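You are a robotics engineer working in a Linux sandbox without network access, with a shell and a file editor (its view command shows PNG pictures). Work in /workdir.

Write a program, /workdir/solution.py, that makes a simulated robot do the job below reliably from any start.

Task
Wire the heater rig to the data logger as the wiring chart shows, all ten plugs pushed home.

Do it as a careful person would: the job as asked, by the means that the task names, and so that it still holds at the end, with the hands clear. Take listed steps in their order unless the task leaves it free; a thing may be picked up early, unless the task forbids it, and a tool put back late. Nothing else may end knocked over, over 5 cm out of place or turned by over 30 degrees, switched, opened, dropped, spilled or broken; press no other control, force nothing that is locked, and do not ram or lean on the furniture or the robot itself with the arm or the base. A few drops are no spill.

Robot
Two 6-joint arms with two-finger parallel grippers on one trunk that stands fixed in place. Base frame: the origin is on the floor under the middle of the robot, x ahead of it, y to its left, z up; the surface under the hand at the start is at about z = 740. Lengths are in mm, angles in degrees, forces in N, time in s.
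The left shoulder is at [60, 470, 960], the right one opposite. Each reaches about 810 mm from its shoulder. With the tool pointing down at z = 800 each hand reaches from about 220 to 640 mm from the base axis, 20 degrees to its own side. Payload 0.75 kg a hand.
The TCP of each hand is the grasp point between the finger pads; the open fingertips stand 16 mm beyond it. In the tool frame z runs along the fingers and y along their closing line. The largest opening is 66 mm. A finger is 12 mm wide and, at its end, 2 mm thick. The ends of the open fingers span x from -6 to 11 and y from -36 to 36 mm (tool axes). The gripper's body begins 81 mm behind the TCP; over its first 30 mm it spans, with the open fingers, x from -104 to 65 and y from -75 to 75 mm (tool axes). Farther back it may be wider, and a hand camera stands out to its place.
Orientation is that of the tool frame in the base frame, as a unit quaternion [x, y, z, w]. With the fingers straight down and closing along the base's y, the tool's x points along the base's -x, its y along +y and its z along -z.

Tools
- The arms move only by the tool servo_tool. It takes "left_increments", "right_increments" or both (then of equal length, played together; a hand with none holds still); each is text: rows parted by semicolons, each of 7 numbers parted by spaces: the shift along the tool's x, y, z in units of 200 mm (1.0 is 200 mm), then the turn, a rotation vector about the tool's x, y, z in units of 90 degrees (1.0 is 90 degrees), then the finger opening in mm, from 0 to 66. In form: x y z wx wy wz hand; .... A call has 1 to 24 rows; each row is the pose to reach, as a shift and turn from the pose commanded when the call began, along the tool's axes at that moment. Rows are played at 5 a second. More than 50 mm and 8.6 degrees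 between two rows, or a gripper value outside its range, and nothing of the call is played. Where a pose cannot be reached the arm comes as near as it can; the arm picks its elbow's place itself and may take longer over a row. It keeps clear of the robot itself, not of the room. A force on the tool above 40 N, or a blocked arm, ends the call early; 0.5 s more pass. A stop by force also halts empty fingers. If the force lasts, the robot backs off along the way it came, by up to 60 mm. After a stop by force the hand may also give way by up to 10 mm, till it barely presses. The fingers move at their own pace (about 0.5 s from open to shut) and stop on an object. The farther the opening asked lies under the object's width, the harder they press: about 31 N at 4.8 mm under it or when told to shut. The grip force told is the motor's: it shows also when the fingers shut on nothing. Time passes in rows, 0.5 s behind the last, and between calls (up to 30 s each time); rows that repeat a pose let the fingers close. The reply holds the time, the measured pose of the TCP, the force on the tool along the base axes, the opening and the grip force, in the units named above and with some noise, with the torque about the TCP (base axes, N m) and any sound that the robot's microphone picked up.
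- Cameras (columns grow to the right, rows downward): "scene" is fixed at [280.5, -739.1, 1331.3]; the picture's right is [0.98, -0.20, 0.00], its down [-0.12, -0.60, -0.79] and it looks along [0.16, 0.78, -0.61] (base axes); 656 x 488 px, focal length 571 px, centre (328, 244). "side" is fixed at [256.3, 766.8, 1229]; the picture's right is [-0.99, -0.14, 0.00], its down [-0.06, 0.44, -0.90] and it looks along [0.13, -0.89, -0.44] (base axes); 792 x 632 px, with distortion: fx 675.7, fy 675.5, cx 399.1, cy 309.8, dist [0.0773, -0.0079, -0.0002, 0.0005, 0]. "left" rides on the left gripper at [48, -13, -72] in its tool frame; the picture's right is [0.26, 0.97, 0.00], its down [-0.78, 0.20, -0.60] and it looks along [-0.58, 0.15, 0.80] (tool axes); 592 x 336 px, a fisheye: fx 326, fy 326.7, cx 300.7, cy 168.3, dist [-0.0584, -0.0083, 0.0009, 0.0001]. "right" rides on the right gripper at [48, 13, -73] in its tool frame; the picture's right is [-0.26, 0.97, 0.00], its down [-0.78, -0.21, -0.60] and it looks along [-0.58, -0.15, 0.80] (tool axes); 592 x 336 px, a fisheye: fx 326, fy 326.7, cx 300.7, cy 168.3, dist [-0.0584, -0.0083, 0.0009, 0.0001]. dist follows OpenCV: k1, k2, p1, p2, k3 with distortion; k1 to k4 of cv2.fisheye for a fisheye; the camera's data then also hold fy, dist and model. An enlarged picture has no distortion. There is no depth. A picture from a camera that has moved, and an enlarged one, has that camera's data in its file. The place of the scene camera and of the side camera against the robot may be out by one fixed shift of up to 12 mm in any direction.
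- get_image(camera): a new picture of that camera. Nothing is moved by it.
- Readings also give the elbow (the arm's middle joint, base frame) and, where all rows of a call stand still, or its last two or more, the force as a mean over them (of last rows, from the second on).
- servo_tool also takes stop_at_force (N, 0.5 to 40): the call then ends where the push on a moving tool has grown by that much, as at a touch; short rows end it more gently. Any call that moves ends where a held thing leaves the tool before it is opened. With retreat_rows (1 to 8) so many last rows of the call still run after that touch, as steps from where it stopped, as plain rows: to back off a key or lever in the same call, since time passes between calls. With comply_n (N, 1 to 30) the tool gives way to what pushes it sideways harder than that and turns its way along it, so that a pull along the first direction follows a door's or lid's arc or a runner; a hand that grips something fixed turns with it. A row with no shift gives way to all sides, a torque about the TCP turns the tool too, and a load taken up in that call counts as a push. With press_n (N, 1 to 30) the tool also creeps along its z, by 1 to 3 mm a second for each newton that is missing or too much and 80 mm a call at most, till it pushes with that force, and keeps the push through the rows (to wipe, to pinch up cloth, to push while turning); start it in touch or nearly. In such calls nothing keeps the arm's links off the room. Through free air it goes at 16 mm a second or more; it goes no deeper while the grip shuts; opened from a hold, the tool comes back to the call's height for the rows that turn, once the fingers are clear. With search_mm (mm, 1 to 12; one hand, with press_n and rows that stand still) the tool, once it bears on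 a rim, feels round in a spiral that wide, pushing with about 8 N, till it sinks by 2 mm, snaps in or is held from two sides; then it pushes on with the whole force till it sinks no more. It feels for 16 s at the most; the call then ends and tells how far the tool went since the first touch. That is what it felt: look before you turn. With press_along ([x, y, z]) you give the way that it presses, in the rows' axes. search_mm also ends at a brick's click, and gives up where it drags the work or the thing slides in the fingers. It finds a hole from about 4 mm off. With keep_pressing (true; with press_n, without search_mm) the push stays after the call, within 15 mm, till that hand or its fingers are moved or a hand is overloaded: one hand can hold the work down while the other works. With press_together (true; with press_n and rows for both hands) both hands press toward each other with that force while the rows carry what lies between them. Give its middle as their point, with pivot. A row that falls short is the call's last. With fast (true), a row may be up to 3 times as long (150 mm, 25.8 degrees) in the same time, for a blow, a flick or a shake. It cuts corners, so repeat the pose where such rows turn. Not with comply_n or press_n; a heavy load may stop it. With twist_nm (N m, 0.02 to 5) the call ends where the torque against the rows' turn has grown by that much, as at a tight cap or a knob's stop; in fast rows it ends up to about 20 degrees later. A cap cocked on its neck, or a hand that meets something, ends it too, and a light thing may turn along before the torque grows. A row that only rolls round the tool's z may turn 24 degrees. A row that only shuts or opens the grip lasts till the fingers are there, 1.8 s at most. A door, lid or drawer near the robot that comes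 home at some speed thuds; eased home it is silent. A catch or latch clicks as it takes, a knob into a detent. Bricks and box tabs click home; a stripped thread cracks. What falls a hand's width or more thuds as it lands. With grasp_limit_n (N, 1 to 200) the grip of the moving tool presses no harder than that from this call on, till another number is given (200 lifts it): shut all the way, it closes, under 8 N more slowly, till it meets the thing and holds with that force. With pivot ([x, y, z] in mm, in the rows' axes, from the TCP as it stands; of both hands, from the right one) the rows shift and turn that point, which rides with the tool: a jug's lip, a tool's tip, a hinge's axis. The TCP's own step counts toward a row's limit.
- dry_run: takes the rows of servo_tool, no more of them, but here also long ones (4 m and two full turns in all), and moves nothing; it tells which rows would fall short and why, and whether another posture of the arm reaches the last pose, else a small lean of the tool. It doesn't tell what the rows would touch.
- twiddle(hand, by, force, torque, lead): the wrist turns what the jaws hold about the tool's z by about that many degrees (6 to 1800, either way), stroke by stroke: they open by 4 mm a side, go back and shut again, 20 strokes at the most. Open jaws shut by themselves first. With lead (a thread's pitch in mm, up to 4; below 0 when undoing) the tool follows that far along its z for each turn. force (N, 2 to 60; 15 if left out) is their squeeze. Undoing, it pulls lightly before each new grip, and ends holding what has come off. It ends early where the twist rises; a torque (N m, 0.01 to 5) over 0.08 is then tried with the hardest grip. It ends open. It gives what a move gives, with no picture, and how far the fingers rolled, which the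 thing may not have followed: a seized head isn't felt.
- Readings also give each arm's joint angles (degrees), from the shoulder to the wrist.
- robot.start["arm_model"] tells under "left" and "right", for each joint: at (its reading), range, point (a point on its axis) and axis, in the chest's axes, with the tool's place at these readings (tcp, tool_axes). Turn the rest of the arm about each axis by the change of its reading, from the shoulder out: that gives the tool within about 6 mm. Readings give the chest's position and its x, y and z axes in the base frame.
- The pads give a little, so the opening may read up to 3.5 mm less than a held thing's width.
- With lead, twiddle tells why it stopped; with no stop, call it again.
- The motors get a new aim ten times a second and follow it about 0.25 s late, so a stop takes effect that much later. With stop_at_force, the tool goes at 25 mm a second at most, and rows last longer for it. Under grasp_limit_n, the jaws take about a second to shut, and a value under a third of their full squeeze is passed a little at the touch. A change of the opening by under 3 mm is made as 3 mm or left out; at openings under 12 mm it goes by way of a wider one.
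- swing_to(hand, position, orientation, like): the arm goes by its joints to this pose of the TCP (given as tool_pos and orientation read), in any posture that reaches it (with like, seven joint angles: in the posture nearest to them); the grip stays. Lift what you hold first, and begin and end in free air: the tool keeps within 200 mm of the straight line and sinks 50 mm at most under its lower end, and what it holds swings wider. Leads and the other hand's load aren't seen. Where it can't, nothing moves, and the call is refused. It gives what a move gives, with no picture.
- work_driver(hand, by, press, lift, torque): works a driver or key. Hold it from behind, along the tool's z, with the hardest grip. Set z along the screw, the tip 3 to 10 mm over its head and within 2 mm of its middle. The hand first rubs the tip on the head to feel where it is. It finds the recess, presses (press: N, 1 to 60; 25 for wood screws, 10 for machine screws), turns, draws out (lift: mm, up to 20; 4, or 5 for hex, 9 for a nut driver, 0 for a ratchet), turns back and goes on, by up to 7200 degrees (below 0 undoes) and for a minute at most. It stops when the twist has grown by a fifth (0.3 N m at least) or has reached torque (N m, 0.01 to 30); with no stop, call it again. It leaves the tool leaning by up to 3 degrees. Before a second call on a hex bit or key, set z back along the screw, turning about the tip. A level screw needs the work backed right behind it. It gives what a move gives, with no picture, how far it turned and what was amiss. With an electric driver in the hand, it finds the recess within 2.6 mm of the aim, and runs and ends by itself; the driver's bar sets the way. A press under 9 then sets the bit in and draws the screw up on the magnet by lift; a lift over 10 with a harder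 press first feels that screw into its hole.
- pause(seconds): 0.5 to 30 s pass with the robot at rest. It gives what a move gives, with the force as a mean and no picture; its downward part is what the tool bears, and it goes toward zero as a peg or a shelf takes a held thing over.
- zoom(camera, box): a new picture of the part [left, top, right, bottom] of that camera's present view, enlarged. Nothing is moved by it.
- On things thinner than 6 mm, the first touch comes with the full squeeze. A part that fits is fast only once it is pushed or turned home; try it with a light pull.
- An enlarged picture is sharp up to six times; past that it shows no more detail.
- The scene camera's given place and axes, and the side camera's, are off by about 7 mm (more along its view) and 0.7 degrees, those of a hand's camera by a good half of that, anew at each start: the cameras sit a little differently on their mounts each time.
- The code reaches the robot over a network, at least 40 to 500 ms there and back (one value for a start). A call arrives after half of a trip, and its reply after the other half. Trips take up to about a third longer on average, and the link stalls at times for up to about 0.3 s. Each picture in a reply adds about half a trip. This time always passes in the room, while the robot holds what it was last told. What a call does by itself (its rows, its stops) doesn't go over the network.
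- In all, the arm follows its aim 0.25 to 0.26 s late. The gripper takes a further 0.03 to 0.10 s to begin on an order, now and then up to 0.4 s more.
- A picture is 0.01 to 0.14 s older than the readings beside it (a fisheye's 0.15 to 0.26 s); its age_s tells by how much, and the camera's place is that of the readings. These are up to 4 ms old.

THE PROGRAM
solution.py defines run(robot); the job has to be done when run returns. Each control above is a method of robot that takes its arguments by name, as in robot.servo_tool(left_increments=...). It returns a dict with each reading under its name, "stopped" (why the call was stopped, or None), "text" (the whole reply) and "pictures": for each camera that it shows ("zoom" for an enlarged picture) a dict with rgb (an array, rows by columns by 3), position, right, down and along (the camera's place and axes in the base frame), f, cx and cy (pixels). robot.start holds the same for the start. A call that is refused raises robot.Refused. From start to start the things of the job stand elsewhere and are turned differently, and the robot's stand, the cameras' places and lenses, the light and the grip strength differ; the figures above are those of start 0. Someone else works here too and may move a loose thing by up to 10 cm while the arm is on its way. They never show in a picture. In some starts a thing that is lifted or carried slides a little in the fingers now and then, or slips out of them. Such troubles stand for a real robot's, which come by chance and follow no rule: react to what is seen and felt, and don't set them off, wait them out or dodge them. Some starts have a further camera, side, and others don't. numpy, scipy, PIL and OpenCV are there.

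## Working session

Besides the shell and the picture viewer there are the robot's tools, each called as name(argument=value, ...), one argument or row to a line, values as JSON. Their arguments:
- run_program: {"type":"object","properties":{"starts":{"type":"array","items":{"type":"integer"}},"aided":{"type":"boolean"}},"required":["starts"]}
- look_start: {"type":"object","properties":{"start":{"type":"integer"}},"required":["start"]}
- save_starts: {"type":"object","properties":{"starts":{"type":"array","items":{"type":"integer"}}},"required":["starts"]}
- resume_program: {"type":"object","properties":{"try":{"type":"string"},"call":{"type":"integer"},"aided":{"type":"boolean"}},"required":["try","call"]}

Start 0 reads:
clock: 0.0
left_tool_pos: [343.4, 82.7, 981.2]
left_orientation: [0.002, 1.0, 0.009, -0.007]
left_wrist_force: [0.6, -0.9, 0.1]
left_torque: [0.0, 0.01, 0.0]
left_finger_gap: 66.0
left_finger_force: 0.0
left_joint angles: [53.8, 26.0, 0.0, 68.3, 0.1, 87.0, 53.5]
left_elbow: [169.0, 321.0, 1203.0]
right_tool_pos: [350.3, -227.9, 1070.4]
right_orientation: [-0.002, 1.0, -0.006, -0.008]
right_wrist_force: [0.3, 0.5, 0.3]
right_torque: [-0.03, 0.0, 0.03]
right_finger_gap: 66.0
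right_finger_force: 0.1
right_joint angles: [39.8, 4.4, 0.0, 82.6, 0.1, 94.1, 39.6]
right_elbow: [123.0, -417.1, 1255.0]
chest position: [0.0, -0.1, 960.0]
chest axes: [[1.0, 0.0, 0.0], [0.0, 1.0, 0.0], [0.0, 0.0, 1.0]]
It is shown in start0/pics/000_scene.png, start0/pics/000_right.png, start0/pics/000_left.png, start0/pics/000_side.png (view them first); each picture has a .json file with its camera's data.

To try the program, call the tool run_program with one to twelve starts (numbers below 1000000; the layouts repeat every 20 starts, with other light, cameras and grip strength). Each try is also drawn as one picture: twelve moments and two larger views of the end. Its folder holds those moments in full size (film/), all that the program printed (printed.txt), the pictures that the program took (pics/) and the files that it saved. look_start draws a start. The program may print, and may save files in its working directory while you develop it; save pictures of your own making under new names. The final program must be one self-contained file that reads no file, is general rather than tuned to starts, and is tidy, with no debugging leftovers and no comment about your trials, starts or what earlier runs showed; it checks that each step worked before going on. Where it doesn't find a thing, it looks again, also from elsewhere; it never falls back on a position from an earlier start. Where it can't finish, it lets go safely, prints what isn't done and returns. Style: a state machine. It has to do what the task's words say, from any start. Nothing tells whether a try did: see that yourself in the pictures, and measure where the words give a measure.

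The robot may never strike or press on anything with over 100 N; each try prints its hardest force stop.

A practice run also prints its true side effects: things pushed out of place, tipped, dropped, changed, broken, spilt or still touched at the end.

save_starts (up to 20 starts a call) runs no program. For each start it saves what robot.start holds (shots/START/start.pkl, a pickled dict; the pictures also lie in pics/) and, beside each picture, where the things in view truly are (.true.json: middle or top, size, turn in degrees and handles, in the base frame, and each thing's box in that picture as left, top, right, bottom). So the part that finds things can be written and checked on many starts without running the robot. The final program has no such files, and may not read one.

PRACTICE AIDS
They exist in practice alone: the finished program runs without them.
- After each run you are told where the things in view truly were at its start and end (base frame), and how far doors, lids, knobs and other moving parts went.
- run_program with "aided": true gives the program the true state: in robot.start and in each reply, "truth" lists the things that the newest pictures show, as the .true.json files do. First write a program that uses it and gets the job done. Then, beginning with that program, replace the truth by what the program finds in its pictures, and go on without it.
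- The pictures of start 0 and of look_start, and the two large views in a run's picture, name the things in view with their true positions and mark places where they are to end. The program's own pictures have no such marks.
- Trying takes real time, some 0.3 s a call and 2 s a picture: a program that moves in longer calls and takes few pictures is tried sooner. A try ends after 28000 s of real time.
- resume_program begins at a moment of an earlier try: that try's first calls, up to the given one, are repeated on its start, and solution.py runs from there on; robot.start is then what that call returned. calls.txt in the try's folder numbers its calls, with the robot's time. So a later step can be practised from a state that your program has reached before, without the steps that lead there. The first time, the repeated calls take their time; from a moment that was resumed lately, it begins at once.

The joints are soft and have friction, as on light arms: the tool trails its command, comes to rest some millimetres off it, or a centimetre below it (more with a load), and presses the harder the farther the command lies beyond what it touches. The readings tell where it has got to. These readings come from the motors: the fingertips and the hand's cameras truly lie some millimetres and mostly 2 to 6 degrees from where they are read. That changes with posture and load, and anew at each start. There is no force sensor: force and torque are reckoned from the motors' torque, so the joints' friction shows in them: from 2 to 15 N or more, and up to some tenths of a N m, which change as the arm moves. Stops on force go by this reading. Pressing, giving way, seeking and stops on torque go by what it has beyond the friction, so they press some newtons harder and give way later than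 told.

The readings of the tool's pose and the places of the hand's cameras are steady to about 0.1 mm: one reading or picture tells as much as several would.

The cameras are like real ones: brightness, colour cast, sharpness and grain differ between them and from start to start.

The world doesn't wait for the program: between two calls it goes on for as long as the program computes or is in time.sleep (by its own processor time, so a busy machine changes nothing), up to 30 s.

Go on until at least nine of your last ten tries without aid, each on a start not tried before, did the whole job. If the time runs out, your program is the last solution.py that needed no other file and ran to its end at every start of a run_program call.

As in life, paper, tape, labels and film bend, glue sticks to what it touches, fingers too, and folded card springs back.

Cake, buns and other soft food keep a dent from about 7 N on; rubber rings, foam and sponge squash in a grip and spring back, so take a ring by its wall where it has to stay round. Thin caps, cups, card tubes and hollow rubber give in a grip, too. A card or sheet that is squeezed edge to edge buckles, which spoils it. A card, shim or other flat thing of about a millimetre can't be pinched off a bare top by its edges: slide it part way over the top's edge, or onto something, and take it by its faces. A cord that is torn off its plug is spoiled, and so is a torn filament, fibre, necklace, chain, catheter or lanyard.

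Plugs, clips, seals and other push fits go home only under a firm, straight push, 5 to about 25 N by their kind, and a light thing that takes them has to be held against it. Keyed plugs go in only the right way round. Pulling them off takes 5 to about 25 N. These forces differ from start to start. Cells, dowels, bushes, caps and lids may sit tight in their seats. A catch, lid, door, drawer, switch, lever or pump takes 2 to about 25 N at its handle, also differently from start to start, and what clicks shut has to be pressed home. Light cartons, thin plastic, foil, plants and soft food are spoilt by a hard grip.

```bash
cd /workdir; ls -laR . | head -50; cat start0/pics/*.json; nproc; python3 -c "import cv2, scipy, numpy; print(cv2.__version__, scipy.__version__, numpy.__version__)"; pip list 2>/dev/null
```

```text
.:
total 16
drwxr-xr-x  4 agent agent 4096 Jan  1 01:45 .
drwxr-xr-x 22 root  root  4096 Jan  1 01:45 ..
drwxr-xr-x  2 agent agent 4096 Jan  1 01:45 pics
drwxr-xr-x  3 agent agent 4096 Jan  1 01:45 start0

./pics:
total 8
drwxr-xr-x 2 agent agent 4096 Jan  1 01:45 .
drwxr-xr-x 4 agent agent 4096 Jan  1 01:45 ..

./start0:
total 12
drwxr-xr-x 3 agent agent 4096 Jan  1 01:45 .
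drwxr-xr-x 4 agent agent 4096 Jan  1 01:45 ..
drwxr-xr-x 2 agent agent 4096 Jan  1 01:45 pics

./start0/pics:
total 1948
drwxr-xr-x 2 agent agent   4096 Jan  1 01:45 .
drwxr-xr-x 3 agent agent   4096 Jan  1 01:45 ..
-rw-r--r-- 1 agent agent    272 Jan  1  1970 000_left.json
-rw-r--r-- 1 agent agent 331129 Jan  1  1970 000_left.png
-rw-r--r-- 1 agent agent    275 Jan  1  1970 000_right.json
-rw-r--r-- 1 agent agent 280713 Jan  1  1970 000_right.png
-rw-r--r-- 1 agent agent    197 Jan  1  1970 000_scene.json
-rw-r--r-- 1 agent agent 560042 Jan  1  1970 000_scene.png
-rw-r--r-- 1 agent agent    276 Jan  1  1970 000_side.json
-rw-r--r-- 1 agent agent 793086 Jan  1  1970 000_side.png
{"position": [295.9, 68.3, 1053.9], "right": [-0.2525, 0.9674, 0.0197], "down": [0.7848, 0.1929, 0.5889], "along": [0.5659, 0.1641, -0.8079], "f": 326.0, "cx": 300.7, "cy": 168.3, "fy": 326.7, "dist": [-0.0584, -0.0083, 0.0009, 0.0001], "model": "fisheye", "age_s": 0.183}{"position": [303.2, -215.0, 1142.3], "right": [0.2524, 0.9675, -0.0168], "down": [0.7864, -0.195, 0.5861], "along": [0.5638, -0.1611, -0.8101], "f": 326.0, "cx": 300.7, "cy": 168.3, "fy": 326.7, "dist": [-0.0584, -0.0083, 0.0009, 0.0001], "model": "fisheye", "age_s": 0.215}{"position": [280.5, -739.1, 1331.3], "right": [0.9798, -0.1999, 0.0], "down": [-0.1216, -0.5959, -0.7938], "along": [0.1587, 0.7778, -0.6082], "f": 571.1, "cx": 328.0, "cy": 244.0, "age_s": 0.063}{"position": [256.3, 766.8, 1229.0], "right": [-0.9897, -0.1433, 0.0], "down": [-0.0633, 0.4371, -0.8972], "along": [0.1286, -0.8879, -0.4416], "f": 675.7, "cx": 399.1, "cy": 309.8, "fy": 675.5, "dist": [0.0773, -0.0079, -0.0002, 0.0005, 0], "model": "radial", "age_s": 0.089}2
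4.12.0 1.16.1 2.3.5
```

View /workdir/start0/pics/000_scene.png

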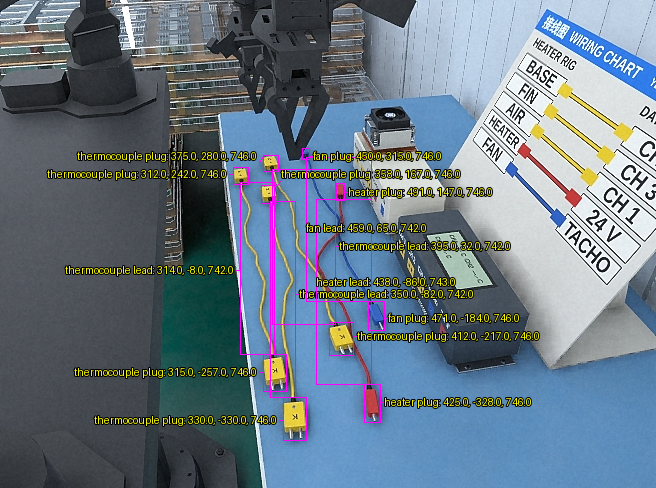

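View /workdir/start0/pics/000_right.png

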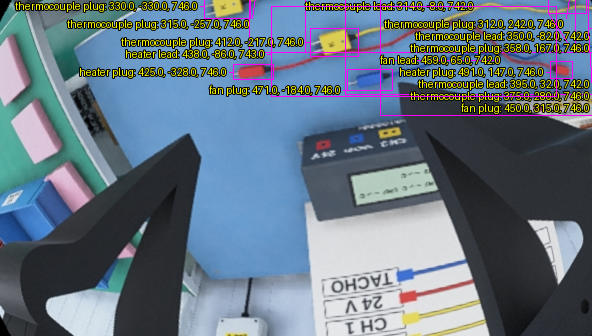

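View /workdir/start0/pics/000_left.png

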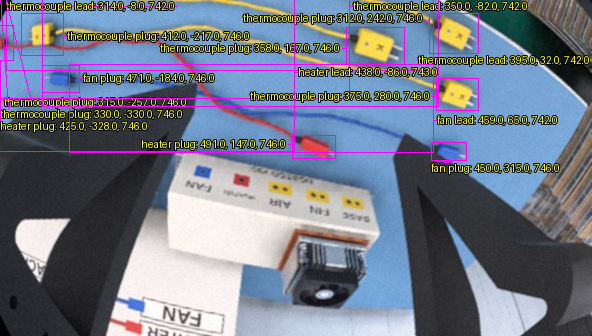

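View /workdir/start0/pics/000_side.png

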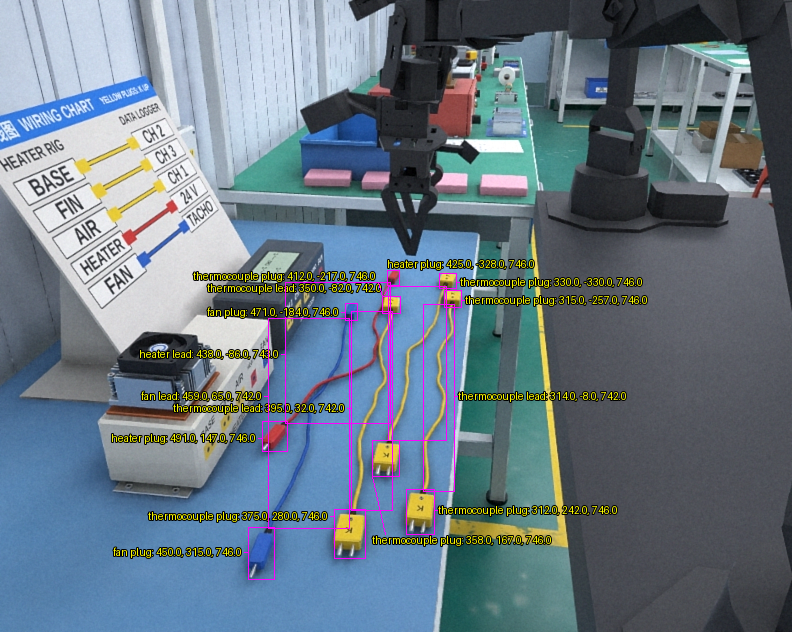

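save_starts(
  starts=[0,1,2,3,4,5,6,7,8,9,10,11,12,13,14,15,16,17,18,19],
)

```text
shots/0: start.pkl, pics/000_scene.true.json, pics/000_right.true.json, pics/000_left.true.json, pics/000_side.true.json
shots/1: start.pkl, pics/000_scene.true.json, pics/000_right.true.json, pics/000_left.true.json, pics/000_side.true.json
shots/2: start.pkl, pics/000_scene.true.json, pics/000_right.true.json, pics/000_left.true.json, pics/000_side.true.json
shots/3: start.pkl, pics/000_scene.true.json, pics/000_right.true.json, pics/000_left.true.json, pics/000_side.true.json
shots/4: start.pkl, pics/000_scene.true.json, pics/000_right.true.json, pics/000_left.true.json, pics/000_side.true.json
shots/5: start.pkl, pics/000_scene.true.json, pics/000_right.true.json, pics/000_left.true.json, pics/000_side.true.json
shots/6: start.pkl, pics/000_scene.true.json, pics/000_right.true.json, pics/000_left.true.json, pics/000_side.true.json
shots/7: start.pkl, pics/000_scene.true.json, pics/000_right.true.json, pics/000_left.true.json, pics/000_side.true.json
shots/8: start.pkl, pics/000_scene.true.json, pics/000_right.true.json, pics/000_left.true.json, pics/000_side.true.json
shots/9: start.pkl, pics/000_scene.true.json, pics/000_right.true.json, pics/000_left.true.json, pics/000_side.true.json
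shots/10: start.pkl, pics/000_scene.true.json, pics/000_right.true.json, pics/000_left.true.json, pics/000_side.true.json
shots/11: start.pkl, pics/000_scene.true.json, pics/000_right.true.json, pics/000_left.true.json, pics/000_side.true.json
shots/12: start.pkl, pics/000_scene.true.json, pics/000_right.true.json, pics/000_left.true.json, pics/000_side.true.json
shots/13: start.pkl, pics/000_scene.true.json, pics/000_right.true.json, pics/000_left.true.json, pics/000_side.true.json
shots/14: start.pkl, pics/000_scene.true.json, pics/000_right.true.json, pics/000_left.true.json, pics/000_side.true.json
shots/15: start.pkl, pics/000_scene.true.json, pics/000_right.true.json, pics/000_left.true.json, pics/000_side.true.json
shots/16: start.pkl, pics/000_scene.true.json, pics/000_right.true.json, pics/000_left.true.json, pics/000_side.true.json
shots/17: start.pkl, pics/000_scene.true.json, pics/000_right.true.json, pics/000_left.true.json, pics/000_side.true.json
shots/18: start.pkl, pics/000_scene.true.json, pics/000_right.true.json, pics/000_left.true.json, pics/000_side.true.json
shots/19: start.pkl, pics/000_scene.true.json, pics/000_right.true.json, pics/000_left.true.json, pics/000_side.true.json
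```

```bash
cd /workdir; ls -R shots/0; cat shots/0/pics/000_scene.true.json; echo; python3 -c "
import pickle
d=pickle.load(open('shots/0/start.pkl','rb'))
for k,v in d.items():
    if k=='pictures':
        for c,p in v.items(): print(c,{a:(b if a!='rgb' else b.shape) for a,b in p.items()})
    else: print(k,repr(v))
"; free -g; which gcc g++ cc; python3 --version; python3 -c "import torch" ; python3 -c "import sklearn"; python3 -c "import matplotlib"; fc-list | head
```

```text
shots/0:
pics
start.pkl

shots/0/pics:
000_left.json
000_left.png
000_left.true.json
000_right.json
000_right.png
000_right.true.json
000_scene.json
000_scene.png
000_scene.true.json
000_side.json
000_side.png
000_side.true.json
{"time_s": 0.0, "things": [{"name": "thermocouple lead", "centre": [314.0, -8.0, 742.0], "corners": [[312.0, 214.0, 746.0], [312.0, 214.0, 746.0], [315.0, -230.0, 746.0], [315.0, -230.0, 746.0]], "top_z": 746.0, "box": [240, 182, 274, 354]}, {"name": "thermocouple plug", "centre": [312.0, 242.0, 746.0], "size": [25.0, 13.0, 57.0], "yaw": 0.0, "tilt": 90, "foot_top_z": [740.0, 753.0], "box": [233, 167, 248, 184]}, {"name": "thermocouple plug", "centre": [315.0, -257.0, 746.0], "size": [25.0, 13.0, 57.0], "yaw": -180.0, "tilt": 90, "foot_top_z": [740.0, 753.0], "box": [263, 354, 286, 391]}, {"name": "thermocouple lead", "centre": [350.0, -82.0, 742.0], "corners": [[359.0, 139.0, 746.0], [332.0, -303.0, 746.0], [332.0, -303.0, 746.0], [359.0, 139.0, 746.0]], "top_z": 746.0, "box": [270, 201, 295, 397]}, {"name": "thermocouple plug", "centre": [358.0, 167.0, 746.0], "size": [25.0, 13.0, 57.0], "yaw": 1.0, "tilt": 90, "foot_top_z": [740.0, 753.0], "box": [261, 185, 277, 203]}, {"name": "thermocouple plug", "centre": [330.0, -330.0, 746.0], "size": [25.0, 13.0, 57.0], "yaw":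 175.0, "tilt": 90, "foot_top_z": [740.0, 753.0], "box": [283, 397, 306, 440]}, {"name": "thermocouple lead", "centre": [395.0, 32.0, 742.0], "corners": [[377.0, 253.0, 746.0], [377.0, 253.0, 746.0], [410.0, -190.0, 746.0], [410.0, -190.0, 746.0]], "top_z": 746.0, "box": [272, 169, 335, 324]}, {"name": "thermocouple plug", "centre": [375.0, 280.0, 746.0], "size": [25.0, 13.0, 57.0], "yaw": 4.0, "tilt": 90, "foot_top_z": [740.0, 753.0], "box": [263, 155, 278, 171]}, {"name": "thermocouple plug", "centre": [412.0, -217.0, 746.0], "size": [25.0, 13.0, 57.0], "yaw": -176.0, "tilt": 90, "foot_top_z": [740.0, 753.0], "box": [329, 322, 353, 355]}, {"name": "heater lead", "centre": [438.0, -86.0, 743.0], "corners": [[487.0, 122.0, 747.0], [428.0, -302.0, 747.0], [428.0, -302.0, 747.0], [487.0, 122.0, 747.0]], "top_z": 747.0, "box": [316, 199, 371, 384]}, {"name": "heater plug", "centre": [491.0, 147.0, 746.0], "size": [14.0, 13.0, 54.0], "yaw": -10.0, "tilt": 90, "foot_top_z": [740.0, 753.0], "box": [336, 183, 344, 200]}, {"name": "heater plug", "centre": [425.0, -328.0, 746.0], "size": [14.0, 13.0, 54.0], "yaw": 173.0, "tilt": 90, "foot_top_z": [740.0, 753.0], "box": [364, 384, 380, 422]}, {"name": "fan lead", "centre": [459.0, 65.0, 742.0], "corners": [[451.0, 287.0, 746.0], [451.0, 287.0, 746.0], [470.0, -156.0, 746.0], [470.0, -156.0, 746.0]], "top_z": 746.0, "box": [306, 157, 371, 301]}, {"name": "fan plug", "centre": [450.0, 315.0, 746.0], "size": [14.0, 13.0, 58.0], "yaw": 2.0, "tilt": 90, "foot_top_z": [740.0, 753.0], "box": [302, 148, 309, 159]}, {"name": "fan plug", "centre": [471.0, -184.0, 746.0], "size": [14.0, 13.0, 58.0], "yaw": -178.0, "tilt": 90, "foot_top_z": [740.0, 753.0], "box": [368, 301, 384, 330]}]}
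stopped None
text 'clock: 0.0\nleft_tool_pos: [343.4, 82.7, 981.2]\nleft_orientation: [0.002, 1.0, 0.009, -0.007]\nleft_wrist_force: [0.6, -0.9, 0.1]\nleft_torque: [0.0, 0.01, 0.0]\nleft_finger_gap: 66.0\nleft_finger_force: 0.0\nleft_joint angles: [53.8, 26.0, 0.0, 68.3, 0.1, 87.0, 53.5]\nleft_elbow: [169.0, 321.0, 1203.0]\nright_tool_pos: [350.3, -227.9, 1070.4]\nright_orientation: [-0.002, 1.0, -0.006, -0.008]\nright_wrist_force: [0.3, 0.5, 0.3]\nright_torque: [-0.03, 0.0, 0.03]\nright_finger_gap: 66.0\nright_finger_force: 0.1\nright_joint angles: [39.8, 4.4, 0.0, 82.6, 0.1, 94.1, 39.6]\nright_elbow: [123.0, -417.1, 1255.0]\nchest position: [0.0, -0.1, 960.0]\nchest axes: [[1.0, 0.0, 0.0], [0.0, 1.0, 0.0], [0.0, 0.0, 1.0]]'
clock 0.0
left_tool_pos [343.4, 82.7, 981.2]
left_orientation [0.002, 1.0, 0.009, -0.007]
left_wrist_force [0.6, -0.9, 0.1]
left_torque [0.0, 0.01, 0.0]
left_finger_gap 66.0
left_finger_force 0.0
left_joint angles [53.8, 26.0, 0.0, 68.3, 0.1, 87.0, 53.5]
left_elbow [169.0, 321.0, 1203.0]
right_tool_pos [350.3, -227.9, 1070.4]
right_orientation [-0.002, 1.0, -0.006, -0.008]
right_wrist_force [0.3, 0.5, 0.3]
right_torque [-0.03, 0.0, 0.03]
right_finger_gap 66.0
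right_finger_force 0.1
right_joint angles [39.8, 4.4, 0.0, 82.6, 0.1, 94.1, 39.6]
right_elbow [123.0, -417.1, 1255.0]
chest position [0.0, -0.1, 960.0]
chest axes [[1.0, 0.0, 0.0], [0.0, 1.0, 0.0], [0.0, 0.0, 1.0]]
scene {'position': array([ 280.5, -739.1, 1331.3]), 'right': array([ 0.9798, -0.1999,  0.    ]), 'down': array([-0.1216, -0.5959, -0.7938]), 'along': array([ 0.1587,  0.7778, -0.6082]), 'f': 571.1, 'cx': 328.0, 'cy': 244.0, 'age_s': 0.063, 'rgb': (488, 656, 3)}
right {'position': array([ 303.2, -215. , 1142.3]), 'right': array([ 0.2524,  0.9675, -0.0168]), 'down': array([ 0.7864, -0.195 ,  0.5861]), 'along': array([ 0.5638, -0.1611, -0.8101]), 'f': 326.0, 'cx': 300.7, 'cy': 168.3, 'fy': 326.7, 'dist': array([-0.0584, -0.0083,  0.0009,  0.0001]), 'model': 'fisheye', 'age_s': 0.215, 'rgb': (336, 592, 3)}
left {'position': array([ 295.9,   68.3, 1053.9]), 'right': array([-0.2525,  0.9674,  0.0197]), 'down': array([0.7848, 0.1929, 0.5889]), 'along': array([ 0.5659,  0.1641, -0.8079]), 'f': 326.0, 'cx': 300.7, 'cy': 168.3, 'fy': 326.7, 'dist': array([-0.0584, -0.0083,  0.0009,  0.0001]), 'model': 'fisheye', 'age_s': 0.183, 'rgb': (336, 592, 3)}
side {'position': array([ 256.3,  766.8, 1229. ]), 'right': array([-0.9897, -0.1433,  0.    ]), 'down': array([-0.0633,  0.4371, -0.8972]), 'along': array([ 0.1286, -0.8879, -0.4416]), 'f': 675.7, 'cx': 399.1, 'cy': 309.8, 'fy': 675.5, 'dist': array([ 0.0773, -0.0079, -0.0002,  0.0005,  0.    ]), 'model': 'radial', 'age_s': 0.089, 'rgb': (632, 792, 3)}
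arm_model {'left': {'at': [53.81, 26.04, 0.0, 68.27, 0.06, 87.01, 53.52], 'range': [[-175.0, 175.0], [-104.0, 70.0], [0.0, 0.0], [2.0, 178.0], [-175.0, 175.0], [-105.0, 126.0], [-175.0, 175.0]], 'point': [[60.0, 470.0, -48.0], [60.0, 470.0, 0.0], [60.0, 470.0, 0.0], [169.4, 320.5, 243.4], [287.1, 159.6, 228.4], [346.0, 79.1, 220.9], [344.5, 81.0, 116.2]], 'axis': [[0.0, 0.0, -1.0], [0.8071, 0.5905, 0.0], [0.0, 0.0, 0.0], [0.8071, 0.5905, 0.0], [-0.5888, 0.8048, 0.0751], [0.807, 0.5905, -0.0011], [0.0144, -0.0179, 0.9997]], 'slides': [False, False, False, False, False, False, False], 'tcp': [343.2, 82.7, 21.2], 'tool_axes': [[-0.9999, 0.004, 0.0137], [0.0043, 0.9998, 0.0178], [-0.0136, 0.0179, -0.9997]]}, 'right': {'at': [39.78, 4.43, 0.0, 82.63, 0.1, 94.15, 39.56], 'range': [[-175.0, 175.0], [-104.0, 70.0], [0.0, 0.0], [2.0, 178.0], [-175.0, 175.0], [-105.0, 126.0], [-175.0, 175.0]], 'point': [[60.0, -470.0, -48.1], [60.0, -470.0, 0.0], [60.0, -470.0, 0.0], [123.4, -417.2, 294.5], [276.9, -289.4, 304.8], [353.7, -225.5, 309.9], [351.9, -226.8, 205.2]], 'axis': [[0.0, 0.0, 1.0], [-0.6398, 0.7685, 0.0], [0.0, 0.0, 0.0], [-0.6398, 0.7685, 0.0], [0.7675, 0.639, 0.0513], [-0.6399, 0.7685, 0.0018], [-0.0173, -0.0121, -0.9998]], 'slides': [False, False, False, False, False, False, False], 'tcp': [350.3, -227.9, 110.2], 'tool_axes': [[-0.9999, -0.003, 0.0166], [-0.0032, 0.9999, -0.012], [-0.0165, -0.0121, -0.9998]]}}
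               total        used        free      shared  buff/cache   available
Mem:               3           0           3           0           0           3
Swap:              0           0           0
Python 3.13.15which: no gcc in (/usr/local/sbin:/usr/local/bin:/usr/sbin:/usr/bin:/sbin:/bin)
which: no g++ in (/usr/local/sbin:/usr/local/bin:/usr/sbin:/usr/bin:/sbin:/bin)
which: no cc in (/usr/local/sbin:/usr/local/bin:/usr/sbin:/usr/bin:/sbin:/bin)
Traceback (most recent call last):
  File "<string>", line 1, in <module>
    import torch
ModuleNotFoundError: No module named 'torch'
Traceback (most recent call last):
  File "<string>", line 1, in <module>
    import sklearn
ModuleNotFoundError: No module named 'sklearn'
Traceback (most recent call last):
  File "<string>", line 1, in <module>
    import matplotlib
ModuleNotFoundError: No module named 'matplotlib'
bash: fc-list: command not found
```

```bash
cd /workdir; mkdir -p v; cat > mont.py <<'E'
import sys,cv2,numpy as np
def mont(ims,cols,out=None):
    h=max(i.shape[0] for i in ims); w=max(i.shape[1] for i in ims)
    rows=(len(ims)+cols-1)//cols
    M=np.zeros((rows*h,cols*w,3),np.uint8)
    for k,i in enumerate(ims):
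        if i.ndim==2: i=np.dstack([i]*3)
        M[k//cols*h:k//cols*h+i.shape[0],k%cols*w:k%cols*w+i.shape[1]]=i
    if out: cv2.imwrite(out,M)
    return M
if __name__=='__main__':
    mont([cv2.imread(f) for f in sys.argv[3:]],int(sys.argv[2]),sys.argv[1])
E
python3 mont.py v/a.png 3 shots/{0,1,2,3,4,5,6,7,8}/pics/000_scene.png;python3 mont.py v/b.png 3 shots/{9,10,11,12,13,14,15,16,17,18,19}/pics/000_scene.png
```

```text
(no output)
```

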